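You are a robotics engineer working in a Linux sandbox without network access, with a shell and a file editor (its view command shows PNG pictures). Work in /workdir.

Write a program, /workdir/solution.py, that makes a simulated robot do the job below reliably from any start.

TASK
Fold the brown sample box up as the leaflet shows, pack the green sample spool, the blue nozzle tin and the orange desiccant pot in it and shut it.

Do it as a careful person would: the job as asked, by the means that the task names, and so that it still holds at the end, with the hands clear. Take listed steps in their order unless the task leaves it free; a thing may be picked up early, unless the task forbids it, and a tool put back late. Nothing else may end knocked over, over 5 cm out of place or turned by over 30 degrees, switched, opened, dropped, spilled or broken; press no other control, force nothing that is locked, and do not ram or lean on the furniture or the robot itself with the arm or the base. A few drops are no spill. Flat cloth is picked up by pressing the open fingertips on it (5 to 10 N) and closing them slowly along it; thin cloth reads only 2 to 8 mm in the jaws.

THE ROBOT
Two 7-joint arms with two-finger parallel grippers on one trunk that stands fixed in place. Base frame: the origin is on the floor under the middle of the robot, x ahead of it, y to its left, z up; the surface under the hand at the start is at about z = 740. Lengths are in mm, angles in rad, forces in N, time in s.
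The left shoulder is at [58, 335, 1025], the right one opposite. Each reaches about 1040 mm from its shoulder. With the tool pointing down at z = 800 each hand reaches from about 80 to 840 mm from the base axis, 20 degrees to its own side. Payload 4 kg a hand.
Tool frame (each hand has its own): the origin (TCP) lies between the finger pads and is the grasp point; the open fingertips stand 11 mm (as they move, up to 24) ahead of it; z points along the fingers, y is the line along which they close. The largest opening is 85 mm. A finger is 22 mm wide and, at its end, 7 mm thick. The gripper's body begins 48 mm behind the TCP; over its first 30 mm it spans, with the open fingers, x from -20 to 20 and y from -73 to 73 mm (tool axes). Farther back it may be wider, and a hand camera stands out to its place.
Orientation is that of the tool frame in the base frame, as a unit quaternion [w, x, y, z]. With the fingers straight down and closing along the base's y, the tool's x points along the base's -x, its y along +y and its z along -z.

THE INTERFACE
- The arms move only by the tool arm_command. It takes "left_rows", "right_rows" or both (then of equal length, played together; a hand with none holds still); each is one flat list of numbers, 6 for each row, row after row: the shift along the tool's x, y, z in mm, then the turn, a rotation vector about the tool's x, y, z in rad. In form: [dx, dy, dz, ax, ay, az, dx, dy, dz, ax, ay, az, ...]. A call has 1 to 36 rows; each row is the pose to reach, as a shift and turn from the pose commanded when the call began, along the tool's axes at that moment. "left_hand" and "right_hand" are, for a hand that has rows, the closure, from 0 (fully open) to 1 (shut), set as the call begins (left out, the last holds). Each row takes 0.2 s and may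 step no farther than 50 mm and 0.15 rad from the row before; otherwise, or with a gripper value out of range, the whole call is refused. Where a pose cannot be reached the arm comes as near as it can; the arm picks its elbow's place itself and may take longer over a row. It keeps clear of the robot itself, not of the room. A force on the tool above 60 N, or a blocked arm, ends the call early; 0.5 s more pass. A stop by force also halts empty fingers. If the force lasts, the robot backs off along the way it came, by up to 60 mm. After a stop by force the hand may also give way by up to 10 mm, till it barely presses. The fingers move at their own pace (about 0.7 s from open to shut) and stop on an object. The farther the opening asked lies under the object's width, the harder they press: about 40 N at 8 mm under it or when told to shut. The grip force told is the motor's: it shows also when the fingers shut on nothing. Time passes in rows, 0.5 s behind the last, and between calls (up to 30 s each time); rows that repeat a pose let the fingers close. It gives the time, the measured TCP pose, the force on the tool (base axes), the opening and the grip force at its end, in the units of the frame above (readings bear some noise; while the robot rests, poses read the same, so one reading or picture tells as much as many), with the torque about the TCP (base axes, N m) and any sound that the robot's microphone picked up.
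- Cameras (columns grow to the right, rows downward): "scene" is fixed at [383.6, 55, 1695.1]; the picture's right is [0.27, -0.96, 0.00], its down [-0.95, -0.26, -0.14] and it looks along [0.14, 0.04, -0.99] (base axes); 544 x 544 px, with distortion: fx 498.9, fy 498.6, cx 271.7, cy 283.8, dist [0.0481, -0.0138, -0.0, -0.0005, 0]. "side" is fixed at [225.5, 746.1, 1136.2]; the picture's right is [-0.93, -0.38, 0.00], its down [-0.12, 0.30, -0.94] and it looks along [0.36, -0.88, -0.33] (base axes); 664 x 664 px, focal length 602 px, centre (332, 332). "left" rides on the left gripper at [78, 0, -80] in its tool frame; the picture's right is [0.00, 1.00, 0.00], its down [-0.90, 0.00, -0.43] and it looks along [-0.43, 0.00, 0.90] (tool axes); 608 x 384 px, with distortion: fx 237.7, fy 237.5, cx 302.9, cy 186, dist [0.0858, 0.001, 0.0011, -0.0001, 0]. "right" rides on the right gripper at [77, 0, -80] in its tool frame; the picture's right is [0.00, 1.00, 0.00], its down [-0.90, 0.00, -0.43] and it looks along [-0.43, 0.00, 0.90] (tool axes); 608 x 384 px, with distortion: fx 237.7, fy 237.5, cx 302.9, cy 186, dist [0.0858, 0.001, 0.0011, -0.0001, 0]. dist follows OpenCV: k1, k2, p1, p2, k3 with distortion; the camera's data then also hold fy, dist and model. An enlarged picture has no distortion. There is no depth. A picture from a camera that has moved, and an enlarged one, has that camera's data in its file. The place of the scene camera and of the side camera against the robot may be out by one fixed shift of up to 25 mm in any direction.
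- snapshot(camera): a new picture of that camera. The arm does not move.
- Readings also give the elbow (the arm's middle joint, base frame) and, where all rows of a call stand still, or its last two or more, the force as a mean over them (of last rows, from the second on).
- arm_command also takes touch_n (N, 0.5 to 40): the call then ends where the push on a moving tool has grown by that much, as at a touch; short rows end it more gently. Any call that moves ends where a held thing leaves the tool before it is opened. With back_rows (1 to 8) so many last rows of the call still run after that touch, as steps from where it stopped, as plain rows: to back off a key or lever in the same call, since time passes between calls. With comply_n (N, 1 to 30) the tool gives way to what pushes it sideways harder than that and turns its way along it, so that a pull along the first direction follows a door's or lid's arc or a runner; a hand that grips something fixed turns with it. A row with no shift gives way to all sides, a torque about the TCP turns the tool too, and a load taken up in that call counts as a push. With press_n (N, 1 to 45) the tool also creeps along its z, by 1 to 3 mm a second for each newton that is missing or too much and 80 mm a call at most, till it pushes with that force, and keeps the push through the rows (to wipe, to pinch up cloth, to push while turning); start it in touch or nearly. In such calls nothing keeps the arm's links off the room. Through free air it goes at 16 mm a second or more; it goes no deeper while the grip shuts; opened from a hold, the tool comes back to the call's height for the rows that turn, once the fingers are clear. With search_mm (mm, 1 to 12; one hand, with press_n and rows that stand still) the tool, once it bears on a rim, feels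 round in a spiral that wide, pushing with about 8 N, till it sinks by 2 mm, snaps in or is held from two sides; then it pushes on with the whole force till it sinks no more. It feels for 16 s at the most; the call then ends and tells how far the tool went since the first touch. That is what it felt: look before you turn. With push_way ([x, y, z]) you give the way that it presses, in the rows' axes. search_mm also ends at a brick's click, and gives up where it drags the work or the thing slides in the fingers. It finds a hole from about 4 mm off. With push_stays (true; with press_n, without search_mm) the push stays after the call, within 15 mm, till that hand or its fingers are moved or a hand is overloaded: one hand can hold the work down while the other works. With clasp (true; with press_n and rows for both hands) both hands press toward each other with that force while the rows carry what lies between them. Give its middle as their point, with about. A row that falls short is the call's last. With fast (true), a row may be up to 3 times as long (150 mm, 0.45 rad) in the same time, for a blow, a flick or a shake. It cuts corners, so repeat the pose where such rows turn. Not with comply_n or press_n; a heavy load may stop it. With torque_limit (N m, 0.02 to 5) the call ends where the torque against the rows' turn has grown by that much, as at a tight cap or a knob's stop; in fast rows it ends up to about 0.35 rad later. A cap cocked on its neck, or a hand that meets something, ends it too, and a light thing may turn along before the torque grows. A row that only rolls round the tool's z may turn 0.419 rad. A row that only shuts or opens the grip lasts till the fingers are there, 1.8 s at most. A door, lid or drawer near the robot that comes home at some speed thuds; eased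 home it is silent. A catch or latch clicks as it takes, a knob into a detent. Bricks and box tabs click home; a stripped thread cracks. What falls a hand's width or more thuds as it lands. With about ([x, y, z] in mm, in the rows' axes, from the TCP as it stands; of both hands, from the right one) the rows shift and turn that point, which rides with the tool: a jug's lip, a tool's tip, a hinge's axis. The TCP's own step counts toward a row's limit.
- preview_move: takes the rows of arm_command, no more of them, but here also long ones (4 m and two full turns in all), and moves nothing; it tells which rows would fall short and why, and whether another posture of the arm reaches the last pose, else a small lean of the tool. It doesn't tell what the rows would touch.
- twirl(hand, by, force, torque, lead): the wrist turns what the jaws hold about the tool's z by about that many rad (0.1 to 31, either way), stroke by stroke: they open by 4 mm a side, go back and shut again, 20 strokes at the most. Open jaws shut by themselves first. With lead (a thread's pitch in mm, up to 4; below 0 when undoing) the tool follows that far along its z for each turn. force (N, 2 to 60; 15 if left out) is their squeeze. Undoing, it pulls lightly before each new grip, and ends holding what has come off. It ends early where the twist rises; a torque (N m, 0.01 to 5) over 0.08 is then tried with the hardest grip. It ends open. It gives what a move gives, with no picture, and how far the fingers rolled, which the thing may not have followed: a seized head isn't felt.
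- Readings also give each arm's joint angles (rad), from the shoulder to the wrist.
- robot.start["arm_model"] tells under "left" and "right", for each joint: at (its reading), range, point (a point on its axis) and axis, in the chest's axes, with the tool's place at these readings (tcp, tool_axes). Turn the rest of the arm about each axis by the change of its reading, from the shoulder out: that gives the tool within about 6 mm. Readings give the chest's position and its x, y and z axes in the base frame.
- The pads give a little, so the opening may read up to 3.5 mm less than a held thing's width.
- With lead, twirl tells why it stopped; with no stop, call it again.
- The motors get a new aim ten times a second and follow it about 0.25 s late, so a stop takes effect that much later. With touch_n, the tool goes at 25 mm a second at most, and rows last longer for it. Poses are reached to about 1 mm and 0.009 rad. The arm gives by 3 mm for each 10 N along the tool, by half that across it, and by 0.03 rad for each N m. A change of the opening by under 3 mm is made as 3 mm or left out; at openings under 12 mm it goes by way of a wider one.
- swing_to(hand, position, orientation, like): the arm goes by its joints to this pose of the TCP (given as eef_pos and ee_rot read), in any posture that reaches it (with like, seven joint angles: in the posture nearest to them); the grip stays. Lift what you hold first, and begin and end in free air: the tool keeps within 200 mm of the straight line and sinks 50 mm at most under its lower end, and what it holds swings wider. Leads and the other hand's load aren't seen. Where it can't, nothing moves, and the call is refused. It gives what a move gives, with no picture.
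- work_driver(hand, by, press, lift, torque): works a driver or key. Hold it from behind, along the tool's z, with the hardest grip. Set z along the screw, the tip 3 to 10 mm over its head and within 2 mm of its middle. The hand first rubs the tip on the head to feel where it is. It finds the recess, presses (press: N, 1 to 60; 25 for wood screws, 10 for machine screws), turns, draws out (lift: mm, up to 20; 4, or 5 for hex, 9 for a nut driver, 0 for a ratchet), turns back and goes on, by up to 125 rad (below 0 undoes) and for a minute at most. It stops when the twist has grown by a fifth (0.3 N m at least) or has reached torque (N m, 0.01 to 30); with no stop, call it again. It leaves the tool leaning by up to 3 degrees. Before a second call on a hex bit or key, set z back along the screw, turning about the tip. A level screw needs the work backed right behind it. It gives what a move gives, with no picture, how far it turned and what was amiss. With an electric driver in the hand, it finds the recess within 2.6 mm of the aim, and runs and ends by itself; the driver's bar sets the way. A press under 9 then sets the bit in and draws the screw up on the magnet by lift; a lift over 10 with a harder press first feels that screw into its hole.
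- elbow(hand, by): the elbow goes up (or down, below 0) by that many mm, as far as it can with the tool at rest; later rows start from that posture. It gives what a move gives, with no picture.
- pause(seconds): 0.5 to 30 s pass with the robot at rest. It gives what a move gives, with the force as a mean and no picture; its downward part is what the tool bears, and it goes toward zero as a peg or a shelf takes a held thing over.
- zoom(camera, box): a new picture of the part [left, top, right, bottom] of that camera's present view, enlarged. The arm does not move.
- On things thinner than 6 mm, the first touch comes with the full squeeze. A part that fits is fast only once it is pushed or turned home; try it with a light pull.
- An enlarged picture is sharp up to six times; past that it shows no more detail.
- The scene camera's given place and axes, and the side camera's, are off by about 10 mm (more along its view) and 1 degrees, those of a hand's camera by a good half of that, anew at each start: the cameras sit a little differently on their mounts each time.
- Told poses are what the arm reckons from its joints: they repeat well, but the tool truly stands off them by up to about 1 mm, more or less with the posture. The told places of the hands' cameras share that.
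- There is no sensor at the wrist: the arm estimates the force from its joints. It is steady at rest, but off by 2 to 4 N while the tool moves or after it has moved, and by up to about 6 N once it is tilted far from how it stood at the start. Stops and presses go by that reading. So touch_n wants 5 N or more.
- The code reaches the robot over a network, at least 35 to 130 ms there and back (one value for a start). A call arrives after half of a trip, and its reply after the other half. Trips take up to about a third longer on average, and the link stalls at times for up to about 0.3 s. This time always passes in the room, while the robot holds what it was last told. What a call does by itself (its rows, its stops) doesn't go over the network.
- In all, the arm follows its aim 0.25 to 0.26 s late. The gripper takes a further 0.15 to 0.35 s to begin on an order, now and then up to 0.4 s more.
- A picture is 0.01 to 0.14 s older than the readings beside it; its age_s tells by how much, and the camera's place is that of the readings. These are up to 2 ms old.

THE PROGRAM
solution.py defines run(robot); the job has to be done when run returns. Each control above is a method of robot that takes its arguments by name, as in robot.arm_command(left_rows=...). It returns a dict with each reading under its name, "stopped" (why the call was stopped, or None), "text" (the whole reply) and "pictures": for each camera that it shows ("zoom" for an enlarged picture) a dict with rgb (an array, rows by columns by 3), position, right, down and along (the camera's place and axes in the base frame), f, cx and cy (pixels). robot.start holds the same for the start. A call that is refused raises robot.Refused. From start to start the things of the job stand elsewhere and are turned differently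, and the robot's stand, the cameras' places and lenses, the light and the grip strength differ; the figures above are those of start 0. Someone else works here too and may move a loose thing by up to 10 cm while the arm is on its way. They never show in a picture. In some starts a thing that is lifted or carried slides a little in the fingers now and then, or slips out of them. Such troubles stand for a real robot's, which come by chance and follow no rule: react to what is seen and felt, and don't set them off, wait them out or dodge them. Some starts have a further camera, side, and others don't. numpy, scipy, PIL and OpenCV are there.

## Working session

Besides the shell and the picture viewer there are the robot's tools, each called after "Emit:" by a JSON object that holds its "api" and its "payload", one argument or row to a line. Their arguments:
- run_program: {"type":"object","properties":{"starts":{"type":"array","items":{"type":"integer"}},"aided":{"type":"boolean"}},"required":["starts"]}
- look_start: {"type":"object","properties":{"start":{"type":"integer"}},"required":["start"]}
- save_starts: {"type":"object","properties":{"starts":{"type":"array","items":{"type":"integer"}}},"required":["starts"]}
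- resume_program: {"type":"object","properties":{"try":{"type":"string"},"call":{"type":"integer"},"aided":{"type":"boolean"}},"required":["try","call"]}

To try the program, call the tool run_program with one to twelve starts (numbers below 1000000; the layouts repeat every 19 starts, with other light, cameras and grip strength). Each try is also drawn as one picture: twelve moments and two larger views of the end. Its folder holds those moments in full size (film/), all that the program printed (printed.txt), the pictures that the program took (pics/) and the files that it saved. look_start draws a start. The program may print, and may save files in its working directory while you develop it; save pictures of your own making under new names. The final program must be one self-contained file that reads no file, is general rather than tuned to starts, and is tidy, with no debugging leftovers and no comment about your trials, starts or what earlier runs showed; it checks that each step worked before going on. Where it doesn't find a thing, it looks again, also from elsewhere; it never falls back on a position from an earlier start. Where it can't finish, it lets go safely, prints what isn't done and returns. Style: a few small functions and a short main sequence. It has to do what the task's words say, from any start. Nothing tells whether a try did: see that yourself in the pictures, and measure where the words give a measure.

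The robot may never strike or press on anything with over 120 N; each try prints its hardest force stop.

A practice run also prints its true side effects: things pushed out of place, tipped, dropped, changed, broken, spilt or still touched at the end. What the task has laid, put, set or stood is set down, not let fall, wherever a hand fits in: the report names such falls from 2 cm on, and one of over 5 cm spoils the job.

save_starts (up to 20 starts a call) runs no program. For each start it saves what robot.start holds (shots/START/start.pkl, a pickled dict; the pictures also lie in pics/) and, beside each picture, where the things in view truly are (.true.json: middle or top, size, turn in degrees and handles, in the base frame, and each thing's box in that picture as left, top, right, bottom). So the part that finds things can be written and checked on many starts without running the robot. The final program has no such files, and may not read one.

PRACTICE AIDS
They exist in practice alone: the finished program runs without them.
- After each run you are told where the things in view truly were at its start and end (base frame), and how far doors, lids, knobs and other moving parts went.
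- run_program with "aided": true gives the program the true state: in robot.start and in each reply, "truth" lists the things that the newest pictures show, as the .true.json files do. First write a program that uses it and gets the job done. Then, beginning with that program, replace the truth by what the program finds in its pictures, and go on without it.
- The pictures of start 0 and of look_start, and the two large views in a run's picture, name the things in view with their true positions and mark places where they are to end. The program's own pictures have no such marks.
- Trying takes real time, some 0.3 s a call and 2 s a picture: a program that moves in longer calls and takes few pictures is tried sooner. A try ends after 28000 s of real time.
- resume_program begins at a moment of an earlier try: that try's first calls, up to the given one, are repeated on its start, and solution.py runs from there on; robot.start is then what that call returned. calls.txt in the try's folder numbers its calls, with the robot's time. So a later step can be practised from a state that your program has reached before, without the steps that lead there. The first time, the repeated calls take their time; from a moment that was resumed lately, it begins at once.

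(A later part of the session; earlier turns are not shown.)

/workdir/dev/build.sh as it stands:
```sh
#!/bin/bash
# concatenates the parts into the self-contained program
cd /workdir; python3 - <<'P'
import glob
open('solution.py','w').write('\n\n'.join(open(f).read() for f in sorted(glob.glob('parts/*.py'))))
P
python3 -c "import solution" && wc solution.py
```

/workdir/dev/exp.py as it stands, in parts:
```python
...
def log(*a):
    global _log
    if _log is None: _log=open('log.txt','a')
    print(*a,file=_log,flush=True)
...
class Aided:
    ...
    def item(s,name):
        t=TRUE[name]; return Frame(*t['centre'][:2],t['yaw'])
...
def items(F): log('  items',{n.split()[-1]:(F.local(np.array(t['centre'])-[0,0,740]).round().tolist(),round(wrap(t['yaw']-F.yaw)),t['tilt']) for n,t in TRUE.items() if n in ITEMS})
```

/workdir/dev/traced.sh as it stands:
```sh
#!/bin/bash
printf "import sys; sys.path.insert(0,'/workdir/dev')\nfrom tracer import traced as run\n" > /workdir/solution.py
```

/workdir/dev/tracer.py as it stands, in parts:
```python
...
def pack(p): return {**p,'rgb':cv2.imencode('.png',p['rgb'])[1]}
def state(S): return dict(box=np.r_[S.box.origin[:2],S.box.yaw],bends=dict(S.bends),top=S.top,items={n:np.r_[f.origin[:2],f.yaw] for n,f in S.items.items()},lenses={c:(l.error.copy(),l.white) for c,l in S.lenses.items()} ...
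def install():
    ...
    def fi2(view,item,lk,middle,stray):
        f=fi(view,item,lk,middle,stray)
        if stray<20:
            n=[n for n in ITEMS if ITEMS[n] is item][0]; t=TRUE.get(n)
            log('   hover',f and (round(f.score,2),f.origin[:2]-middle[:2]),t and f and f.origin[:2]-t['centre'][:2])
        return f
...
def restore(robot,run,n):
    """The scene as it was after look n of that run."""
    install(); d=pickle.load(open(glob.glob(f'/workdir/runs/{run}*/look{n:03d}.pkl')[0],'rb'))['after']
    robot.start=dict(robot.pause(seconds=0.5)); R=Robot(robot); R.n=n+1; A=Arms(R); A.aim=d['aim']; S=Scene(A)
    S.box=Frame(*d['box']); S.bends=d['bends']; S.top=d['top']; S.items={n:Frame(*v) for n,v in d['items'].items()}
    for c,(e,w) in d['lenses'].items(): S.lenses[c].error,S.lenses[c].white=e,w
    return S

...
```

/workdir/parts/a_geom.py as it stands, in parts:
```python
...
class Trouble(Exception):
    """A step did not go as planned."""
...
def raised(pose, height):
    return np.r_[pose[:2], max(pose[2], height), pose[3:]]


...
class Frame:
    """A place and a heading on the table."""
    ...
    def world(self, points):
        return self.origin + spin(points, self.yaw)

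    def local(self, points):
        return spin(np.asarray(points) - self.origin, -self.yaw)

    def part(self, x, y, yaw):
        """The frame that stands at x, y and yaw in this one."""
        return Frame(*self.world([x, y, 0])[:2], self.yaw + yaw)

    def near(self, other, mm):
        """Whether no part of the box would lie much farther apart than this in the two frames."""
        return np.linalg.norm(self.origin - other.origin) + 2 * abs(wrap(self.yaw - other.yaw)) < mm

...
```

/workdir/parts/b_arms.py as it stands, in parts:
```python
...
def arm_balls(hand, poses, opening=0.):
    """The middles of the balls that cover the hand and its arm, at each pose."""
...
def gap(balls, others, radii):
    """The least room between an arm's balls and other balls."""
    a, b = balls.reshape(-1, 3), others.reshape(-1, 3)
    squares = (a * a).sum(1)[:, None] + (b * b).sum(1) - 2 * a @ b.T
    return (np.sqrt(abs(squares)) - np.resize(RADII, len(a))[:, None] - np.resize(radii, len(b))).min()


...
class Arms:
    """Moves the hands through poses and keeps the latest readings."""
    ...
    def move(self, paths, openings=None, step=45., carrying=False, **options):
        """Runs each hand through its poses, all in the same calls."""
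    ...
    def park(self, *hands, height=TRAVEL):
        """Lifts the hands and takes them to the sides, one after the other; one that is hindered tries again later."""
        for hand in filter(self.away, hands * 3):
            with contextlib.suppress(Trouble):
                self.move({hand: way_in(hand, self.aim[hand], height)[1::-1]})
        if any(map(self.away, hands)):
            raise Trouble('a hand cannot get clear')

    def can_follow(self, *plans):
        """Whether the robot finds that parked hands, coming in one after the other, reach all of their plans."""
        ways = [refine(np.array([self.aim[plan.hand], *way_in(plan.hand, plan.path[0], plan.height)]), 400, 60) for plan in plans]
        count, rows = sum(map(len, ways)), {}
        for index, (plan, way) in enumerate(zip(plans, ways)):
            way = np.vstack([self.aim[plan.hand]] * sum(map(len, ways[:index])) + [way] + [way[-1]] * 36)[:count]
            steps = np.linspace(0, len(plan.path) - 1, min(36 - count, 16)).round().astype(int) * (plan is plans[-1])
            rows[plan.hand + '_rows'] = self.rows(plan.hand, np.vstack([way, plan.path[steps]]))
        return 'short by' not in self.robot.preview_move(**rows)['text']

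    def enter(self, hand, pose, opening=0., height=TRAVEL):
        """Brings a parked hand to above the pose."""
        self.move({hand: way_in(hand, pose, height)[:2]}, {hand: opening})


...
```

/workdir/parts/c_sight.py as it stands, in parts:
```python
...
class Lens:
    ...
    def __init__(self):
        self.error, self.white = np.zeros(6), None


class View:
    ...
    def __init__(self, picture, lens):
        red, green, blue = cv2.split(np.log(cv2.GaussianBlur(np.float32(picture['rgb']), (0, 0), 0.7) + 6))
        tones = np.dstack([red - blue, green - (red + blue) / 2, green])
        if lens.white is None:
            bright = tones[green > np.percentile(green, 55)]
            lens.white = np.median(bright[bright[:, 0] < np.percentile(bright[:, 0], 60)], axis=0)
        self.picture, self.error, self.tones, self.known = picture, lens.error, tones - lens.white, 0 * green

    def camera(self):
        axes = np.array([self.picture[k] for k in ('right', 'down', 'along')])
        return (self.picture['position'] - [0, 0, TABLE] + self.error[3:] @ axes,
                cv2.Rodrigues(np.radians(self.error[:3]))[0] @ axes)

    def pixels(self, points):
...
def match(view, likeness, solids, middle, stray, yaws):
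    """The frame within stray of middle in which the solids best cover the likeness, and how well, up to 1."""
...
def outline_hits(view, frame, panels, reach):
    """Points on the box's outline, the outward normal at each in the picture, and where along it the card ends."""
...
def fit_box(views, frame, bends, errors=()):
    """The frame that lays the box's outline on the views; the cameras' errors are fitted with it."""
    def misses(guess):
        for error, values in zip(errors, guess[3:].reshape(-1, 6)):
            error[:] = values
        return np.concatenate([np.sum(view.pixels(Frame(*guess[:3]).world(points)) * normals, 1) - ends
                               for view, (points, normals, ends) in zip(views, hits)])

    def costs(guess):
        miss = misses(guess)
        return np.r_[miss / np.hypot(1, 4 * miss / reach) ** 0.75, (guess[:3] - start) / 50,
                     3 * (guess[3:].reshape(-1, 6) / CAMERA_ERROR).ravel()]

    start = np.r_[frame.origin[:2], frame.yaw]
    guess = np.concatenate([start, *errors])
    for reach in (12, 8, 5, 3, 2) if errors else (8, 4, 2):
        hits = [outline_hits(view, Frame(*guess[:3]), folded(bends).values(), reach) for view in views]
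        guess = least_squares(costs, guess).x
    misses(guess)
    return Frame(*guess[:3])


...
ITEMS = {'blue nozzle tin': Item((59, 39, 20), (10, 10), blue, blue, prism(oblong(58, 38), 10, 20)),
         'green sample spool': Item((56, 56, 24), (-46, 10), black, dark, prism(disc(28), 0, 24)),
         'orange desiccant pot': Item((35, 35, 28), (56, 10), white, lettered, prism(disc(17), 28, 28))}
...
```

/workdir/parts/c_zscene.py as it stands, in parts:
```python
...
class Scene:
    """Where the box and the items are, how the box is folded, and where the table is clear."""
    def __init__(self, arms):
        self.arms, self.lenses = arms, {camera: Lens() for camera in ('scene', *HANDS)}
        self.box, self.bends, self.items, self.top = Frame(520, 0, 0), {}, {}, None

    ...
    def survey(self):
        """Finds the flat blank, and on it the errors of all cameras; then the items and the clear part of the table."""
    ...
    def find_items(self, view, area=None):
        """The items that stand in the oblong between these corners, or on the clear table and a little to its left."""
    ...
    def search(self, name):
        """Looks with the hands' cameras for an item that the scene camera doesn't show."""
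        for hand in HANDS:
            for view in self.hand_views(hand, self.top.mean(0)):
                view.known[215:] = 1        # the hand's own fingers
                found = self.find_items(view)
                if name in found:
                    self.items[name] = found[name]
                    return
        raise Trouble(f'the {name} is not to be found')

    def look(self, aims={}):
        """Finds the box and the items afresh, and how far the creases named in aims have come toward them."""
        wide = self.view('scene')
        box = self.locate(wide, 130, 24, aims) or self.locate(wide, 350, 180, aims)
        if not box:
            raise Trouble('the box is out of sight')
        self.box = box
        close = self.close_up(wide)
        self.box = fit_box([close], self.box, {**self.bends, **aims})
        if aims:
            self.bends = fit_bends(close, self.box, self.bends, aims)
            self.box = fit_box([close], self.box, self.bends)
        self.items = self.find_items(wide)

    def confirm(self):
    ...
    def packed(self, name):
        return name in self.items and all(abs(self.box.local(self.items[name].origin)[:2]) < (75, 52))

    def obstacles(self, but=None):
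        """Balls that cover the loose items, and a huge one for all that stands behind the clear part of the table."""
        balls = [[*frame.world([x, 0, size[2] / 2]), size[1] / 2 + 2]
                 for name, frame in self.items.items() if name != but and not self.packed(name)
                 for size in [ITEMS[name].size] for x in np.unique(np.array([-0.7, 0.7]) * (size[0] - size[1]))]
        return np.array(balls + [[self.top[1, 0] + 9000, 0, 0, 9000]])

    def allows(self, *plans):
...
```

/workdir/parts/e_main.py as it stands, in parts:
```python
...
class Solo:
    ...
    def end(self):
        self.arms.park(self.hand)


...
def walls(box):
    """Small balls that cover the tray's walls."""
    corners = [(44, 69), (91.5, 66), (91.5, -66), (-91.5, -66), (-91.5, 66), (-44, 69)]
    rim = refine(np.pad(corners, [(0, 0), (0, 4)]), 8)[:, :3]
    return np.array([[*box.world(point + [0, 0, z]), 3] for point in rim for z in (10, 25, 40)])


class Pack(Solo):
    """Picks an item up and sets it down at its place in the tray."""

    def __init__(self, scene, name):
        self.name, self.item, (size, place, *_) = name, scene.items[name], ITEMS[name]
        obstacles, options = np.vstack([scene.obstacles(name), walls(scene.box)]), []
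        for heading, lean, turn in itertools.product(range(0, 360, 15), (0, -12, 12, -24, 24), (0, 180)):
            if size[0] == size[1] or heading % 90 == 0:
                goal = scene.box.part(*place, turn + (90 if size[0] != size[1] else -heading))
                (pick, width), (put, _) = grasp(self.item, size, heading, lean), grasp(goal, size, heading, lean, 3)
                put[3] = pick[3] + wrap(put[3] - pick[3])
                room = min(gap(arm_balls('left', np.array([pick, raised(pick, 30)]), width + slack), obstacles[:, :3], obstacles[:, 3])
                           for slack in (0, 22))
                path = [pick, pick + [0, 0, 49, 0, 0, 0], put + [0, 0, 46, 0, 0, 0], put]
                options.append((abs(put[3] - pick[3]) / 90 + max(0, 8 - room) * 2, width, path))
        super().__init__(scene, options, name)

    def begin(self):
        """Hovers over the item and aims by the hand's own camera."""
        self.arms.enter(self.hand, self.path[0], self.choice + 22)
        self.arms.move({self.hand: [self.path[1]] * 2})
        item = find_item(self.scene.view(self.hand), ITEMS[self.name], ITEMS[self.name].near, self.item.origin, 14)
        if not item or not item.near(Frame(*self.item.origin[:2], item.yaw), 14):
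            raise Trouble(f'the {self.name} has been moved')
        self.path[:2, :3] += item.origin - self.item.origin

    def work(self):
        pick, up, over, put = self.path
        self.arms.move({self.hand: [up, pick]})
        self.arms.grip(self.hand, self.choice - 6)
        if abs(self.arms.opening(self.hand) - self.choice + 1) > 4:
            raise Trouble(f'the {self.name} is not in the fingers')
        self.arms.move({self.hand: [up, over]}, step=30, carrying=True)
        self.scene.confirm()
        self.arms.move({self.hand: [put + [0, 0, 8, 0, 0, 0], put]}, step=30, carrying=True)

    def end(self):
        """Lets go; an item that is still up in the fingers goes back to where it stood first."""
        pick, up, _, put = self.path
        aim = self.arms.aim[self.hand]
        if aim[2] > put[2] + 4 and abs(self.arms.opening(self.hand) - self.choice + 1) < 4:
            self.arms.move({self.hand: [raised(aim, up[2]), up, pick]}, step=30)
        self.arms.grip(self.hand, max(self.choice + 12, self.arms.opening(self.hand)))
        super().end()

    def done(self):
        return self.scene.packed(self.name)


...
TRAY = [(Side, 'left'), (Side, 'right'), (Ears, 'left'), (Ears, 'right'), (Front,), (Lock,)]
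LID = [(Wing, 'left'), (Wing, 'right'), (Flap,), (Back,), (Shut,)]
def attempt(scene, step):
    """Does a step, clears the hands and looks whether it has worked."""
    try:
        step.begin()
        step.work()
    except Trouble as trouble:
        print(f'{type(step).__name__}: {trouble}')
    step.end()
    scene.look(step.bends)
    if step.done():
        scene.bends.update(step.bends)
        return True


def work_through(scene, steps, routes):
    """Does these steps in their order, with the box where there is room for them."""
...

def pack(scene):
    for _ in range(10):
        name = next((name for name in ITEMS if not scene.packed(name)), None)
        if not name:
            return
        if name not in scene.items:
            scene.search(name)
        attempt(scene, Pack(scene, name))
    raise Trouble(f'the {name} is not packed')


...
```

```bash
cd /workdir && python3 - <<'P'
def sub(f,a,b):
    s=open(f).read(); assert s.count(a)==1,(f,a,s.count(a)); open(f,'w').write(s.replace(a,b))
f='parts/c_sight.py'
sub(f,'''    def misses(guess):
        for error, values in zip(errors, guess[3:].reshape(-1, 6)):
            error[:] = values
        return np.concatenate([np.sum(view.pixels(Frame(*guess[:3]).world(points)) * normals, 1) - ends
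                               for view, (points, normals, ends) in zip(views, hits)])

    def costs(guess):
        miss = misses(guess)
''','''    def adopt(guess):
        for error, values in zip(errors, guess[3:].reshape(-1, 6)):
            error[:] = values
        return Frame(*guess[:3])

    def costs(guess):
        box = adopt(guess)
        miss = np.concatenate([np.sum(view.pixels(box.world(points)) * normals, 1) - ends
                               for view, (points, normals, ends) in zip(views, hits)])
''')
sub(f,"hits = [outline_hits(view, Frame(*guess[:3]), folded","hits = [outline_hits(view, adopt(guess), folded")
sub(f,"    misses(guess)\n    return Frame(*guess[:3])","    return adopt(guess)")

f='parts/b_arms.py'
sub(f,"        return 'short by' not in self.robot.preview_move(**rows)['text']\n",
"        with contextlib.suppress(self.robot.Refused):\n            return 'short by' not in self.robot.preview_move(**rows)['text']\n")

f='parts/c_zscene.py'
sub(f,"self.box, self.bends, self.items, self.top = Frame(520, 0, 0), {}, {}, None",
      "self.box, self.bends, self.items, self.stowed, self.top = Frame(520, 0, 0), {}, {}, set(), None")
sub(f,'''                if name in found:
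                    self.items[name] = found[name]
                    return
''','''                if name in found:
                    return self.items.setdefault(name, found[name])
''')
sub(f,"        self.items = self.find_items(wide)\n",
"        self.items = {name: self.box.part(*ITEMS[name].place, 90) for name in self.stowed} | self.find_items(wide)\n")
sub(f,'''    def obstacles(self, but=None):
        """Balls that cover the loose items, and a huge one for all that stands behind the clear part of the table."""
        balls = [[*frame.world([x, 0, size[2] / 2]), size[1] / 2 + 2]
                 for name, frame in self.items.items() if name != but and not self.packed(name)
                 for size in [ITEMS[name].size] for x in np.unique(np.array([-0.7, 0.7]) * (size[0] - size[1]))]
        return np.array(balls + [[self.top[1, 0] + 9000, 0, 0, 9000]])
''','''    def placed(self, name):
        """Whether the item lies in the tray so that it leaves room for the others and for the lid."""
        (length, width, _), place = ITEMS[name][:2]
        return self.packed(name) and all(abs(self.box.local(self.items[name].origin)[:2] - place) < (8, 18)) and (
            length == width or abs(cos(self.items[name].yaw - self.box.yaw)) < 0.25)

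    def balls(self, names):
        """Balls that cover these items."""
        return [[*self.items[name].world([x, 0, size[2] / 2]), size[1] / 2 + 2] for name in names
                for size in [ITEMS[name].size] for x in np.unique(np.array([-0.7, 0.7]) * (size[0] - size[1]))]

    def obstacles(self, but=None):
        """Balls that cover the loose items, and a huge one for all that stands behind the clear part of the table."""
        loose = [name for name in self.items if name != but and not self.packed(name)]
        return np.array(self.balls(loose) + [[self.top[1, 0] + 9000, 0, 0, 9000]])
''')

f='parts/e_main.py'
sub(f,"return np.array([[*box.world(point + [0, 0, z]), 3] for point in rim for z in (10, 25, 40)])",
      "return [[*box.world(point + [0, 0, z]), 3] for point in rim for z in (10, 25, 40)]")
sub(f,'''    def __init__(self, scene, name):
        self.name, self.item, (size, place, *_) = name, scene.items[name], ITEMS[name]
        obstacles, options = np.vstack([scene.obstacles(name), walls(scene.box)]), []
''','''    def __init__(self, scene, name, steady):
        self.name, self.item, (size, place, *_) = name, scene.items[name], ITEMS[name]
        self.steady, self.slack, options = steady, 12 if scene.packed(name) else 22, []
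        obstacles = np.array(scene.balls(set(scene.items) - {name}) + walls(scene.box))
''')
sub(f,'''                room = min(gap(arm_balls('left', np.array([pick, raised(pick, 30)]), width + slack), obstacles[:, :3], obstacles[:, 3])
                           for slack in (0, 22))
                path = [pick, pick + [0, 0, 49, 0, 0, 0], put + [0, 0, 46, 0, 0, 0], put]
                options.append((abs(put[3] - pick[3]) / 90 + max(0, 8 - room) * 2, width, path))
''','''                room = gap(arm_balls('left', np.array([pick, raised(pick, 30)]), width + self.slack), obstacles[:, :3], obstacles[:, 3])
                path = [pick, pick + [0, 0, 49, 0, 0, 0], put + [0, 0, 46, 0, 0, 0], put]
                options.append((abs(put[3] - pick[3]) / 90 + max(0, 8 - room) * 2 if room > -4 else np.inf, width, path))
''')
sub(f,'''        """Hovers over the item and aims by the hand's own camera."""
        self.arms.enter(self.hand, self.path[0], self.choice + 22)''','''        """Hovers over the item and makes sure of it with the hand's camera; steady, it has been seen there twice."""
        self.arms.enter(self.hand, self.path[0], self.choice + self.slack)''')
sub(f,'''        if not item or not item.near(Frame(*self.item.origin[:2], item.yaw), 14):
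            raise Trouble(f'the {self.name} has been moved')
        self.path[:2, :3] += item.origin - self.item.origin
''','''        if item and np.linalg.norm(item.origin - self.item.origin) < 11:
            self.path[:2, :3] += (item.origin - self.item.origin) / 2
        elif not self.steady:
            raise Trouble(f'the {self.name} has been moved')
''')
sub(f,'''put], step=30, carrying=True)'''.replace('put],','put]},'),'''put]}, step=30, carrying=True)
        self.scene.stowed.add(self.name)''')
sub(f,'''            self.arms.move({self.hand: [raised(aim, up[2]), up, pick]}, step=30)
''','''            with contextlib.suppress(Trouble):
                self.arms.move({self.hand: [raised(aim, up[2]), up, pick]}, step=30)
''')
sub(f,"        return self.scene.packed(self.name)","        return self.scene.placed(self.name)")
sub(f,'''    step.end()
    scene.look''','''    with contextlib.suppress(Trouble):
        step.end()
    scene.arms.park(*HANDS)
    scene.look''')
s=open(f).read(); s=s[:s.index('def pack(scene):')]+'''def pack(scene, name):
    """Packs an item; if it comes to lie off its place, it is set right as far as the fingers fit in."""
    seen = []
    try:
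        while not scene.placed(name):
            if len(seen) == 6:
                raise Trouble(f'the {name} does not get to its place')
            seen.append(scene.items.get(name) or scene.search(name))
            attempt(scene, Pack(scene, name, any(seen[-1].near(frame, 4) for frame in seen[:-1])))
    except Trouble:
        if not scene.packed(name):
            raise


def shortfall(scene):
    """What is not done."""
    done = {'folding the tray': scene.bends.get('inner wall', 0) > 78,
            **{f'packing the {name}': scene.packed(name) for name in ITEMS},
            'shutting the lid': scene.bends.get('lid', 0) > 78}
    return ', '.join(part for part in done if not done[part])


def run(robot):
    arms = Arms(robot)
    scene = Scene(arms)
    try:
        arms.park(*HANDS)
        scene.survey()
        work_through(scene, TRAY, blank_routes)
        for name in ITEMS:
            pack(scene, name)
        work_through(scene, LID, tray_routes)
        print('The box is folded, packed and shut.')
    except Trouble as trouble:
        with contextlib.suppress(Trouble):
            arms.park(*HANDS)
        print(f'Stopped, as {trouble}. Not done: {shortfall(scene)}.')
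'''
open(f,'w').write(s)
f='dev/tracer.py'
sub(f,"log('   hover',f and (round(f.score,2),f.origin[:2]-middle[:2])","log('   hover',round(match(view,lk,[item.shape],f.origin if f else middle,2 if f else 14,[f.yaw if f else 0])[1],2),f and (f.origin[:2]-middle[:2])")
sub(f,"top=S.top,items","top=S.top,stowed=set(S.stowed),items")
sub(f,"S.top=d['top'];","S.top=d['top']; S.stowed=d.get('stowed',set());")
P
python3 --version; dev/build.sh; dev/traced.sh; cat dev/load.py dev/off.py | head -70
```

```text
Python 3.13.15
 1338  8005 64605 solution.py
import glob
for _f in sorted(glob.glob('/workdir/parts/*.py')): exec(compile(open(_f).read(),_f,'exec'))
np.set_printoptions(precision=1,suppress=True,linewidth=200)
from replay import *
CLOTH={}
def layout(j):
    T=true_things(j); S=Scene(None); b=T['brown sample box']; S.box=Frame(*b['centre'][:2],b['yaw'])
    S.items={n:Frame(*T[n]['centre'][:2],T[n]['yaw']) for n in ITEMS}
    S.top=np.array(TOPS[j%19],float).reshape(2,2); return S
def measure(j):
    out=[]
    for k in (j,j+19):
        s=pickle.load(open(f'/workdir/shots/{k}/start.pkl','rb')); T=true_things(j); L=Lens(); v=View(s['pictures']['scene'],L)
        b=T['brown sample box']; H=Frame(*b['centre'][:2],b['yaw'])
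        F,_=match(v,brown,list(folded({}).values()),H.origin,50,H.yaw+np.arange(-2,3)); L.error[3:]=v.camera()[1]@(H.origin-F.origin)
        out.append(v)
    return out
TOPS=[(f,r,b,r+588) for f,r,b in [(310,-260,805),(310,-260,802),(408,-210,902),(408,-260,927),(458,-310,952),(358,-310,855),(258,-210,758),(408,-310,935),(310,-360,805),(258,-160,712),(258,-260,760),(358,-260,860),(408,-210,895),(358,-160,864),(358,-260,850),(408,-260,875),(258,-260,743),(408,-160,925),(358,-210,840)]]
def costs(S,steps):
    o=[]
    for k,*a in steps:
        try: t=k(S,*a); o.append(f'{t.hand[0]}{t.cost:.0f}')
        except Trouble as e: o.append('X'+str(e)[3])
    return o
```

```bash
cd /workdir && python3 - <<'P'
def sub(f,a,b):
    s=open(f).read(); assert s.count(a)==1,(f,a,s.count(a)); open(f,'w').write(s.replace(a,b))
sub('parts/e_main.py','''        self.arms.move({self.hand: [up, pick]})
''','''        self.scene.stowed.discard(self.name)
        self.arms.move({self.hand: [up, pick]})
''')
P
dev/traced.sh; cat solution.py
```

```text
import sys; sys.path.insert(0,'/workdir/dev')
from tracer import traced as run
```

Emit:
{"api": "run_program", "payload": {
  "starts": [13,14,15,16,17,18],
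  "aided": true
}}

```text
start 13: the program ran to its end; ended at 696 s after 357 calls; force stops 0; side effects: none; picture: runs/089_start13/film.png
truly, at the start (base frame, mm): brown sample box middle [610.0, 81.0, 741.0], turned 90.0 degrees; green sample spool middle [614.0, 296.0, 752.0], turned -156.0 degrees; brown sample box inside top [609.0, 81.0, 743.0], turned 90.0 degrees; blue nozzle tin middle [452.0, -97.0, 750.0], turned -45.0 degrees; orange desiccant pot middle [634.0, -103.0, 754.0], turned 87.0 degrees; brown sample box right back ear middle [522.0, 193.0, 741.0], turned to 0.0 degrees (shut 90.0, open 0.0); brown sample box right lid wing middle [434.0, 184.0, 741.0], turned to 0.0 degrees (shut 90.0, open 0.0); brown sample box left lid wing middle [433.0, -21.0, 741.0], turned to 0.0 degrees (shut 90.0, open 0.0); brown sample box left back ear middle [521.0, -31.0, 741.0], turned to 0.0 degrees (shut 90.0, open 0.0); brown sample box right side middle [611.0, 193.0, 741.0], turned to 0.0 degrees (shut 90.0, open 0.0); brown sample box back wall middle [521.0, 81.0, 741.0], turned to -0.0 degrees (shut 90.0, open 0.0); brown sample box lid middle [436.0, 81.0, 741.0], turned to -0.0 degrees (shut 90.0, open 0.0); brown sample box left side middle [610.0, -32.0, 741.0], turned to 0.0 degrees (shut 90.0, open 0.0); brown sample box lid flap middle [356.0, 82.0, 741.0], turned to -0.0 degrees (shut 90.0, open 0.0); brown sample box right front ear middle [702.0, 192.0, 741.0], turned to -0.0 degrees (shut 90.0, open 0.0); brown sample box front wall middle [700.0, 80.0, 741.0], turned to -0.0 degrees (shut 90.0, open 0.0)
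truly, at the end (base frame, mm): brown sample box middle [495.0, -40.0, 741.0], turned 1.0 degrees; green sample spool middle [449.0, -32.0, 755.0], turned 100.0 degrees; brown sample box inside top [495.0, -39.0, 743.0], turned 1.0 degrees; blue nozzle tin middle [502.0, -28.0, 753.0], turned -89.0 degrees; orange desiccant pot middle [551.0, -30.0, 757.0], turned -2.0 degrees; brown sample box left front ear middle [430.0, -108.0, 762.0], turned to 89.5 degrees (shut 90.0, open 0.0); brown sample box wall top middle [496.0, -106.0, 783.0], turned to 81.8 degrees (shut 90.0, open 0.0); ring gear middle [629.0, -572.0, 754.0], turned -108.0 degrees; brown sample box front wall middle [496.0, -110.0, 762.0], turned to 89.3 degrees (shut 90.0, open 0.0); brown sample box inner wall middle [496.0, -103.0, 763.0], turned to 97.3 degrees (shut 90.0, open 0.0); brown sample box lid flap middle [496.0, -98.0, 761.0], turned to 84.1 degrees (shut 90.0, open 0.0); planet carrier middle [669.0, -446.0, 758.0], turned -81.0 degrees; yellow cloth middle [613.0, 629.0, 758.0], its own corners [[541.0, 699.0, 743.0], [611.0, 622.0, 743.0], [738.0, 584.0, 743.0], [544.0, 616.0, 743.0]], 25% lying open; brown sample box left side middle [403.0, -42.0, 762.0], turned to 89.8 degrees (shut 90.0, open 0.0); brown sample box right front ear middle [562.0, -105.0, 762.0], turned to 89.5 degrees (shut 90.0, open 0.0); brown sample box left lid wing middle [408.0, -37.0, 765.0], turned to 90.3 degrees (shut 90.0, open 0.0)
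truly, parts that move: brown sample box right back ear turns from 90 (shut) to 0 (open) degrees: 0 at the start, -56.8 to 145.5 on the way, 89.4 at the end; brown sample box right lid wing turns from 90 (shut) to 0 (open) degrees: 0 at the start, 0 to 172 on the way, 101.6 at the end; brown sample box left lid wing turns from 90 (shut) to 0 (open) degrees: 0 at the start, 0 to 171.7 on the way, 90.3 at the end; brown sample box left back ear turns from 90 (shut) to 0 (open) degrees: 0 at the start, -54.1 to 149.8 on the way, 89.4 at the end; brown sample box right side turns from 90 (shut) to 0 (open) degrees: 0 at the start, 0 to 153.9 on the way, 90.2 at the end; brown sample box back wall turns from 90 (shut) to 0 (open) degrees: -0 at the start, -0.2 to 90.7 on the way, 87.3 at the end; brown sample box lid turns from 90 (shut) to 0 (open) degrees: -0 at the start, -0.5 to 95.2 on the way, 95.2 at the end; brown sample box left side turns from 90 (shut) to 0 (open) degrees: 0 at the start, 0 to 153.1 on the way, 89.8 at the end

start 14: the program ran to its end; ended at 681 s after 351 calls; force stops 0; side effects: none; picture: runs/089_start14/film.png
truly, at the start (base frame, mm): brown sample box middle [509.0, 13.0, 741.0], turned -95.0 degrees; green sample spool middle [618.0, 219.0, 752.0], turned 55.0 degrees; brown sample box inside top [511.0, 13.0, 743.0], turned -95.0 degrees; blue nozzle tin middle [605.0, -210.0, 750.0], turned 27.0 degrees; orange desiccant pot middle [648.0, -140.0, 754.0], turned 178.0 degrees; brown sample box left side middle [519.0, 125.0, 741.0], turned to 0.0 degrees (shut 90.0, open 0.0); brown sample box right side middle [499.0, -98.0, 741.0], turned to 0.0 degrees (shut 90.0, open 0.0); brown sample box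 left front ear middle [428.0, 133.0, 741.0], turned to -0.0 degrees (shut 90.0, open 0.0); brown sample box right back ear middle [588.0, -106.0, 741.0], turned to 0.0 degrees (shut 90.0, open 0.0); brown sample box right front ear middle [408.0, -90.0, 741.0], turned to -0.0 degrees (shut 90.0, open 0.0); brown sample box left back ear middle [608.0, 117.0, 741.0], turned to 0.0 degrees (shut 90.0, open 0.0); brown sample box right lid wing middle [676.0, -105.0, 741.0], turned to 0.0 degrees (shut 90.0, open 0.0); brown sample box front wall middle [420.0, 21.0, 741.0], turned to -0.0 degrees (shut 90.0, open 0.0); brown sample box wall top middle [396.0, 24.0, 741.0], turned to -0.0 degrees (shut 90.0, open 0.0); brown sample box inner wall middle [372.0, 26.0, 741.0], turned to -0.0 degrees (shut 90.0, open 0.0); brown sample box left lid wing middle [694.0, 99.0, 741.0], turned to 0.0 degrees (shut 90.0, open 0.0)
truly, at the end (base frame, mm): brown sample box middle [487.0, -41.0, 741.0], turned 0.0 degrees; green sample spool middle [444.0, -30.0, 755.0], turned 143.0 degrees; brown sample box inside top [487.0, -39.0, 743.0], turned 0.0 degrees; blue nozzle tin middle [499.0, -33.0, 753.0], turned 88.0 degrees; orange desiccant pot middle [545.0, -35.0, 757.0], turned -79.0 degrees; yellow cloth middle [612.0, 529.0, 758.0], its own corners [[541.0, 600.0, 743.0], [611.0, 522.0, 743.0], [737.0, 484.0, 743.0], [544.0, 516.0, 743.0]], 25% lying open; brown sample box left front ear middle [421.0, -106.0, 762.0], turned to 89.5 degrees (shut 90.0, open 0.0); brown sample box wall top middle [487.0, -107.0, 782.0], turned to 92.4 degrees (shut 90.0, open 0.0); brown sample box front wall middle [487.0, -110.0, 762.0], turned to 89.3 degrees (shut 90.0, open 0.0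); brown sample box inner wall middle [487.0, -103.0, 762.0], turned to 86.7 degrees (shut 90.0, open 0.0); brown sample box lid flap middle [487.0, -98.0, 762.0], turned to 84.6 degrees (shut 90.0, open 0.0); brown sample box right front ear middle [553.0, -106.0, 762.0], turned to 89.5 degrees (shut 90.0, open 0.0); brown sample box left side middle [395.0, -41.0, 762.0], turned to 89.8 degrees (shut 90.0, open 0.0); planet carrier middle [669.0, -546.0, 758.0], turned -81.0 degrees; brown sample box left lid wing middle [399.0, -36.0, 765.0], turned to 89.3 degrees (shut 90.0, open 0.0); brown sample box left back ear middle [418.0, 25.0, 762.0], turned to 89.3 degrees (shut 90.0, open 0.0)
truly, parts that move: brown sample box left side turns from 90 (shut) to 0 (open) degrees: 0 at the start, 0 to 154 on the way, 89.8 at the end; brown sample box right side turns from 90 (shut) to 0 (open) degrees: 0 at the start, 0 to 152.8 on the way, 89.9 at the end; brown sample box left front ear turns from 90 (shut) to 0 (open) degrees: -0 at the start, -57.2 to 144.1 on the way, 89.5 at the end; brown sample box right back ear turns from 90 (shut) to 0 (open) degrees: 0 at the start, -53 to 153.4 on the way, 90.1 at the end; brown sample box right front ear turns from 90 (shut) to 0 (open) degrees: -0 at the start, -53.1 to 150.4 on the way, 89.5 at the end; brown sample box left back ear turns from 90 (shut) to 0 (open) degrees: 0 at the start, -57.2 to 145.5 on the way, 89.3 at the end; brown sample box right lid wing turns from 90 (shut) to 0 (open) degrees: 0 at the start, 0 to 172 on the way, 101.3 at the end; brown sample box front wall turns from 90 (shut) to 0 (open) degrees: -0 at the start, -0.1 to 90.7 on the way, 89.3 at the end

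start 15: the program ran to its end; ended at 626 s after 326 calls; force stops 0; side effects: none; picture: runs/089_start15/film.png
truly, at the start (base frame, mm): brown sample box middle [565.0, 90.0, 741.0], turned -135.0 degrees; green sample spool middle [474.0, 269.0, 752.0], turned 9.0 degrees; brown sample box inside top [566.0, 89.0, 743.0], turned -135.0 degrees; blue nozzle tin middle [711.0, -202.0, 750.0], turned 46.0 degrees; orange desiccant pot middle [520.0, -159.0, 754.0], turned 2.0 degrees; brown sample box inner wall middle [468.0, 187.0, 741.0], turned to 0.0 degrees (shut 90.0, open 0.0); brown sample box wall top middle [485.0, 170.0, 741.0], turned to -0.0 degrees (shut 90.0, open 0.0); brown sample box front wall middle [502.0, 153.0, 741.0], turned to -0.0 degrees (shut 90.0, open 0.0); brown sample box left front ear middle [580.0, 234.0, 741.0], turned to -0.0 degrees (shut 90.0, open 0.0); brown sample box left side middle [645.0, 169.0, 741.0], turned to 0.0 degrees (shut 90.0, open 0.0); brown sample box right front ear middle [421.0, 76.0, 741.0], turned to -0.0 degrees (shut 90.0, open 0.0); brown sample box right side middle [486.0, 11.0, 741.0], turned to 0.0 degrees (shut 90.0, open 0.0); brown sample box right back ear middle [549.0, -52.0, 741.0], turned to 0.0 degrees (shut 90.0, open 0.0); brown sample box right lid wing middle [618.0, -108.0, 741.0], turned to 0.0 degrees (shut 90.0, open 0.0); brown sample box back wall middle [629.0, 26.0, 741.0], turned to -0.0 degrees (shut 90.0, open 0.0); brown sample box left back ear middle [707.0, 106.0, 741.0], turned to 0.0 degrees (shut 90.0, open 0.0)
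truly, at the end (base frame, mm): brown sample box middle [491.0, -43.0, 741.0], turned 2.0 degrees; green sample spool middle [448.0, -35.0, 755.0], turned 160.0 degrees; brown sample box inside top [491.0, -41.0, 743.0], turned 2.0 degrees; blue nozzle tin middle [499.0, -31.0, 753.0], turned -90.0 degrees; orange desiccant pot middle [550.0, -31.0, 757.0], turned 138.0 degrees; brown sample box left front ear middle [427.0, -111.0, 762.0], turned to 89.5 degrees (shut 90.0, open 0.0); brown sample box wall top middle [493.0, -109.0, 782.0], turned to 91.8 degrees (shut 90.0, open 0.0); brown sample box front wall middle [493.0, -112.0, 762.0], turned to 89.3 degrees (shut 90.0, open 0.0); brown sample box inner wall middle [493.0, -105.0, 762.0], turned to 87.2 degrees (shut 90.0, open 0.0); brown sample box lid flap middle [493.0, -100.0, 760.0], turned to 83.8 degrees (shut 90.0, open 0.0); yellow cloth middle [662.0, 529.0, 758.0], its own corners [[591.0, 600.0, 743.0], [661.0, 522.0, 743.0], [787.0, 484.0, 743.0], [594.0, 516.0, 743.0]], 25% lying open; brown sample box left side middle [399.0, -46.0, 762.0], turned to 89.6 degrees (shut 90.0, open 0.0); brown sample box right front ear middle [559.0, -106.0, 762.0], turned to 89.5 degrees (shut 90.0, open 0.0); brown sample box left lid wing middle [403.0, -40.0, 764.0], turned to 89.0 degrees (shut 90.0, open 0.0); brown sample box lid middle [491.0, -36.0, 779.0], turned to 95.6 degrees (shut 90.0, open 0.0); brown sample box left back ear middle [420.0, 21.0, 762.0], turned to 89.3 degrees (shut 90.0, open 0.0)
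truly, parts that move: brown sample box inner wall turns from 90 (shut) to 0 (open) degrees: 0 at the start, 0 to 110.3 on the way, 87.2 at the end; brown sample box wall top turns from 90 (shut) to 0 (open) degrees: -0 at the start, -0 to 97.8 on the way, 91.8 at the end; brown sample box front wall turns from 90 (shut) to 0 (open) degrees: -0 at the start, -0.2 to 90.9 on the way, 89.3 at the end; brown sample box left front ear turns from 90 (shut) to 0 (open) degrees: -0 at the start, -42.5 to 142.3 on the way, 89.5 at the end; brown sample box left side turns from 90 (shut) to 0 (open) degrees: 0 at the start, 0 to 150.2 on the way, 89.6 at the end; brown sample box right front ear turns from 90 (shut) to 0 (open) degrees: -0 at the start, -43.5 to 145.8 on the way, 89.5 at the end; brown sample box right side turns from 90 (shut) to 0 (open) degrees: 0 at the start, 0 to 150.2 on the way, 90 at the end; brown sample box right back ear turns from 90 (shut) to 0 (open) degrees: 0 at the start, -43.4 to 145.8 on the way, 89.3 at the end

start 16: the program ran to its end; ended at 678 s after 377 calls; force stops 0; side effects: none; picture: runs/089_start16/film.png
truly, at the start (base frame, mm): brown sample box middle [452.0, -24.0, 741.0], turned 71.0 degrees; green sample spool middle [558.0, 200.0, 752.0], turned -115.0 degrees; brown sample box inside top [450.0, -23.0, 743.0], turned 71.0 degrees; blue nozzle tin middle [317.0, -205.0, 750.0], turned -99.0 degrees; orange desiccant pot middle [594.0, -218.0, 754.0], turned -19.0 degrees; brown sample box right side middle [489.0, 82.0, 741.0], turned to 0.0 degrees (shut 90.0, open 0.0); brown sample box right front ear middle [575.0, 52.0, 741.0], turned to -0.0 degrees (shut 90.0, open 0.0);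 brown sample box right back ear middle [405.0, 112.0, 741.0], turned to 0.0 degrees (shut 90.0, open 0.0); brown sample box front wall middle [537.0, -53.0, 741.0], turned to -0.0 degrees (shut 90.0, open 0.0); brown sample box left front ear middle [501.0, -160.0, 741.0], turned to -0.0 degrees (shut 90.0, open 0.0); brown sample box wall top middle [559.0, -61.0, 741.0], turned to -0.0 degrees (shut 90.0, open 0.0); brown sample box back wall middle [367.0, 6.0, 741.0], turned to -0.0 degrees (shut 90.0, open 0.0); brown sample box inner wall middle [581.0, -69.0, 741.0], turned to -0.0 degrees (shut 90.0, open 0.0); brown sample box right lid wing middle [319.0, 132.0, 741.0], turned to 0.0 degrees (shut 90.0, open 0.0); brown sample box left side middle [415.0, -129.0, 741.0], turned to 0.0 degrees (shut 90.0, open 0.0); brown sample box lid middle [288.0, 34.0, 741.0], turned to -0.0 degrees (shut 90.0, open 0.0)
truly, at the end (base frame, mm): brown sample box middle [468.0, -31.0, 741.0], turned 1.0 degrees; green sample spool middle [421.0, -23.0, 755.0], turned 171.0 degrees; brown sample box inside top [468.0, -29.0, 743.0], turned 1.0 degrees; blue nozzle tin middle [478.0, -23.0, 753.0], turned -89.0 degrees; orange desiccant pot middle [523.0, -22.0, 757.0], turned -94.0 degrees; yellow cloth middle [512.0, 529.0, 758.0], its own corners [[441.0, 600.0, 743.0], [511.0, 522.0, 743.0], [637.0, 484.0, 743.0], [444.0, 516.0, 743.0]], 25% lying open; planet carrier middle [569.0, -546.0, 758.0], turned -81.0 degrees; brown sample box left front ear middle [403.0, -98.0, 762.0], turned to 89.5 degrees (shut 90.0, open 0.0); brown sample box wall top middle [469.0, -97.0, 783.0], turned to 80.6 degrees (shut 90.0, open 0.0); ring gear middle [529.0, -672.0, 754.0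], turned -108.0 degrees; brown sample box front wall middle [469.0, -100.0, 762.0], turned to 89.3 degrees (shut 90.0, open 0.0); brown sample box inner wall middle [469.0, -93.0, 763.0], turned to 98.3 degrees (shut 90.0, open 0.0); brown sample box lid flap middle [467.0, 44.0, 916.0], turned to -5.7 degrees (shut 90.0, open 0.0); brown sample box left lid wing middle [383.0, 38.0, 837.0], turned to 100.4 degrees (shut 90.0, open 0.0); brown sample box lid middle [467.0, 55.0, 837.0], turned to 47.8 degrees (shut 90.0, open 0.0); brown sample box right front ear middle [535.0, -96.0, 762.0], turned to 89.5 degrees (shut 90.0, open 0.0)
truly, parts that move: brown sample box right side turns from 90 (shut) to 0 (open) degrees: 0 at the start, 0 to 154.6 on the way, 89 at the end; brown sample box right front ear turns from 90 (shut) to 0 (open) degrees: -0 at the start, -58.9 to 144.3 on the way, 89.5 at the end; brown sample box right back ear turns from 90 (shut) to 0 (open) degrees: 0 at the start, -58.9 to 145.3 on the way, 85.8 at the end; brown sample box front wall turns from 90 (shut) to 0 (open) degrees: -0 at the start, -0 to 90.7 on the way, 89.3 at the end; brown sample box left front ear turns from 90 (shut) to 0 (open) degrees: -0 at the start, -57.6 to 151.7 on the way, 89.5 at the end; brown sample box wall top turns from 90 (shut) to 0 (open) degrees: -0 at the start, -0 to 89 on the way, 80.6 at the end; brown sample box back wall turns from 90 (shut) to 0 (open) degrees: -0 at the start, -0.6 to 90.7 on the way, 50.8 at the end; brown sample box inner wall turns from 90 (shut) to 0 (open) degrees: -0 at the start, -0 to 110.1 on the way, 98.3 at the end

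start 17: the program ran to its end; ended at 624 s after 323 calls; force stops 0; side effects: none; picture: runs/089_start17/film.png
truly, at the start (base frame, mm): brown sample box middle [584.0, 142.0, 741.0], turned -89.0 degrees; green sample spool middle [589.0, 333.0, 752.0], turned 142.0 degrees; brown sample box inside top [586.0, 142.0, 743.0], turned -89.0 degrees; blue nozzle tin middle [570.0, -69.0, 750.0], turned 164.0 degrees; orange desiccant pot middle [666.0, -74.0, 754.0], turned -5.0 degrees; brown sample box left front ear middle [491.0, 252.0, 741.0], turned to -0.0 degrees (shut 90.0, open 0.0); brown sample box left side middle [582.0, 254.0, 741.0], turned to 0.0 degrees (shut 90.0, open 0.0); brown sample box wall top middle [470.0, 140.0, 741.0], turned to -0.0 degrees (shut 90.0, open 0.0); brown sample box front wall middle [494.0, 140.0, 741.0], turned to -0.0 degrees (shut 90.0, open 0.0); brown sample box inner wall middle [447.0, 140.0, 741.0], turned to 0.0 degrees (shut 90.0, open 0.0); brown sample box left back ear middle [672.0, 255.0, 741.0], turned to 0.0 degrees (shut 90.0, open 0.0); brown sample box right front ear middle [494.0, 29.0, 741.0], turned to -0.0 degrees (shut 90.0, open 0.0); brown sample box right side middle [586.0, 30.0, 741.0], turned to 0.0 degrees (shut 90.0, open 0.0); brown sample box back wall middle [674.0, 143.0, 741.0], turned to -0.0 degrees (shut 90.0, open 0.0); brown sample box left lid wing middle [759.0, 247.0, 741.0], turned to 0.0 degrees (shut 90.0, open 0.0); brown sample box right back ear middle [675.0, 31.0, 741.0], turned to 0.0 degrees (shut 90.0, open 0.0)
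truly, at the end (base frame, mm): brown sample box middle [490.0, -41.0, 741.0], turned 1.0 degrees; green sample spool middle [445.0, -31.0, 755.0], turned -142.0 degrees; brown sample box inside top [490.0, -39.0, 743.0], turned 1.0 degrees; blue nozzle tin middle [502.0, -32.0, 753.0], turned -90.0 degrees; orange desiccant pot middle [550.0, -32.0, 757.0], turned 85.0 degrees; brown sample box left front ear middle [425.0, -108.0, 762.0], turned to 89.5 degrees (shut 90.0, open 0.0); brown sample box wall top middle [491.0, -107.0, 783.0], turned to 81.8 degrees (shut 90.0, open 0.0); brown sample box front wall middle [491.0, -110.0, 762.0], turned to 89.3 degrees (shut 90.0, open 0.0); brown sample box inner wall middle [491.0, -103.0, 763.0], turned to 97.1 degrees (shut 90.0, open 0.0); brown sample box lid flap middle [491.0, -99.0, 761.0], turned to 84.3 degrees (shut 90.0, open 0.0); brown sample box left side middle [398.0, -43.0, 762.0], turned to 89.6 degrees (shut 90.0, open 0.0); brown sample box right front ear middle [557.0, -105.0, 762.0], turned to 89.5 degrees (shut 90.0, open 0.0); brown sample box left lid wing middle [402.0, -38.0, 765.0], turned to 88.5 degrees (shut 90.0, open 0.0); ring gear middle [679.0, -572.0, 754.0], turned -108.0 degrees; brown sample box left back ear middle [420.0, 24.0, 762.0], turned to 89.3 degrees (shut 90.0, open 0.0); brown sample box lid middle [490.0, -34.0, 780.0], turned to 95.2 degrees (shut 90.0, open 0.0)
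truly, parts that move: brown sample box left front ear turns from 90 (shut) to 0 (open) degrees: -0 at the start, -50.1 to 145 on the way, 89.5 at the end; brown sample box left side turns from 90 (shut) to 0 (open) degrees: 0 at the start, 0 to 152 on the way, 89.6 at the end; brown sample box wall top turns from 90 (shut) to 0 (open) degrees: -0 at the start, -0 to 98.1 on the way, 81.8 at the end; brown sample box front wall turns from 90 (shut) to 0 (open) degrees: -0 at the start, -0.1 to 90.7 on the way, 89.3 at the end; brown sample box inner wall turns from 90 (shut) to 0 (open) degrees: 0 at the start, 0 to 108.1 on the way, 97.1 at the end; brown sample box left back ear turns from 90 (shut) to 0 (open) degrees: 0 at the start, -50 to 142.5 on the way, 89.3 at the end; brown sample box right front ear turns from 90 (shut) to 0 (open) degrees: -0 at the start, -54.1 to 145.9 on the way, 89.5 at the end; brown sample box right side turns from 90 (shut) to 0 (open) degrees: 0 at the start, 0 to 153.2 on the way, 89.9 at the end

start 18: the program ran to its end; ended at 713 s after 397 calls; force stops 0; side effects: none; picture: runs/089_start18/film.png
truly, at the start (base frame, mm): brown sample box middle [546.0, 101.0, 741.0], turned -88.0 degrees; green sample spool middle [656.0, 259.0, 752.0], turned -142.0 degrees; brown sample box inside top [548.0, 102.0, 743.0], turned -88.0 degrees; blue nozzle tin middle [453.0, -133.0, 750.0], turned -108.0 degrees; orange desiccant pot middle [558.0, -108.0, 754.0], turned 159.0 degrees; brown sample box right side middle [549.0, -11.0, 741.0], turned to 0.0 degrees (shut 90.0, open 0.0); brown sample box right front ear middle [458.0, -13.0, 741.0], turned to -0.0 degrees (shut 90.0, open 0.0);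 brown sample box right back ear middle [638.0, -8.0, 741.0], turned to 0.0 degrees (shut 90.0, open 0.0); brown sample box left front ear middle [451.0, 211.0, 741.0], turned to -0.0 degrees (shut 90.0, open 0.0); brown sample box left side middle [542.0, 214.0, 741.0], turned to 0.0 degrees (shut 90.0, open 0.0); brown sample box left back ear middle [631.0, 216.0, 741.0], turned to 0.0 degrees (shut 90.0, open 0.0); brown sample box front wall middle [456.0, 99.0, 741.0], turned to -0.0 degrees (shut 90.0, open 0.0); brown sample box right lid wing middle [726.0, 5.0, 741.0], turned to 0.0 degrees (shut 90.0, open 0.0); brown sample box wall top middle [432.0, 98.0, 741.0], turned to -0.0 degrees (shut 90.0, open 0.0); brown sample box inner wall middle [409.0, 97.0, 741.0], turned to 0.0 degrees (shut 90.0, open 0.0); brown sample box back wall middle [636.0, 104.0, 741.0], turned to -0.0 degrees (shut 90.0, open 0.0)
truly, at the end (base frame, mm): brown sample box middle [493.0, -44.0, 741.0], turned 2.0 degrees; green sample spool middle [448.0, -33.0, 755.0], turned -52.0 degrees; brown sample box inside top [493.0, -42.0, 743.0], turned 2.0 degrees; blue nozzle tin middle [504.0, -33.0, 753.0], turned -90.0 degrees; orange desiccant pot middle [552.0, -33.0, 757.0], turned -111.0 degrees; brown sample box left front ear middle [429.0, -112.0, 762.0], turned to 89.5 degrees (shut 90.0, open 0.0); brown sample box wall top middle [495.0, -110.0, 782.0], turned to 92.5 degrees (shut 90.0, open 0.0); yellow cloth middle [612.0, 579.0, 758.0], its own corners [[541.0, 650.0, 743.0], [611.0, 572.0, 743.0], [737.0, 534.0, 743.0], [544.0, 566.0, 743.0]], 25% lying open; brown sample box front wall middle [495.0, -113.0, 762.0], turned to 89.3 degrees (shut 90.0, open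 0.0); brown sample box inner wall middle [495.0, -106.0, 762.0], turned to 86.5 degrees (shut 90.0, open 0.0); brown sample box lid flap middle [495.0, -102.0, 761.0], turned to 84.4 degrees (shut 90.0, open 0.0); planet carrier middle [669.0, -496.0, 758.0], turned -81.0 degrees; ring gear middle [629.0, -622.0, 754.0], turned -108.0 degrees; brown sample box left side middle [402.0, -47.0, 762.0], turned to 89.8 degrees (shut 90.0, open 0.0); brown sample box right front ear middle [561.0, -108.0, 762.0], turned to 89.5 degrees (shut 90.0, open 0.0); brown sample box left lid wing middle [406.0, -41.0, 765.0], turned to 90.1 degrees (shut 90.0, open 0.0)
truly, parts that move: brown sample box right side turns from 90 (shut) to 0 (open) degrees: 0 at the start, 0 to 153.6 on the way, 90.1 at the end; brown sample box right front ear turns from 90 (shut) to 0 (open) degrees: -0 at the start, -55.8 to 152.5 on the way, 89.5 at the end; brown sample box right back ear turns from 90 (shut) to 0 (open) degrees: 0 at the start, -55.8 to 152 on the way, 89.3 at the end; brown sample box left front ear turns from 90 (shut) to 0 (open) degrees: -0 at the start, -56.8 to 145.7 on the way, 89.5 at the end; brown sample box left side turns from 90 (shut) to 0 (open) degrees: 0 at the start, 0 to 153.9 on the way, 89.8 at the end; brown sample box left back ear turns from 90 (shut) to 0 (open) degrees: 0 at the start, -56.7 to 144 on the way, 89.3 at the end; brown sample box front wall turns from 90 (shut) to 0 (open) degrees: -0 at the start, -0.2 to 90.6 on the way, 89.3 at the end; brown sample box right lid wing turns from 90 (shut) to 0 (open) degrees: 0 at the start, 0 to 172 on the way, 101.3 at the end
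```

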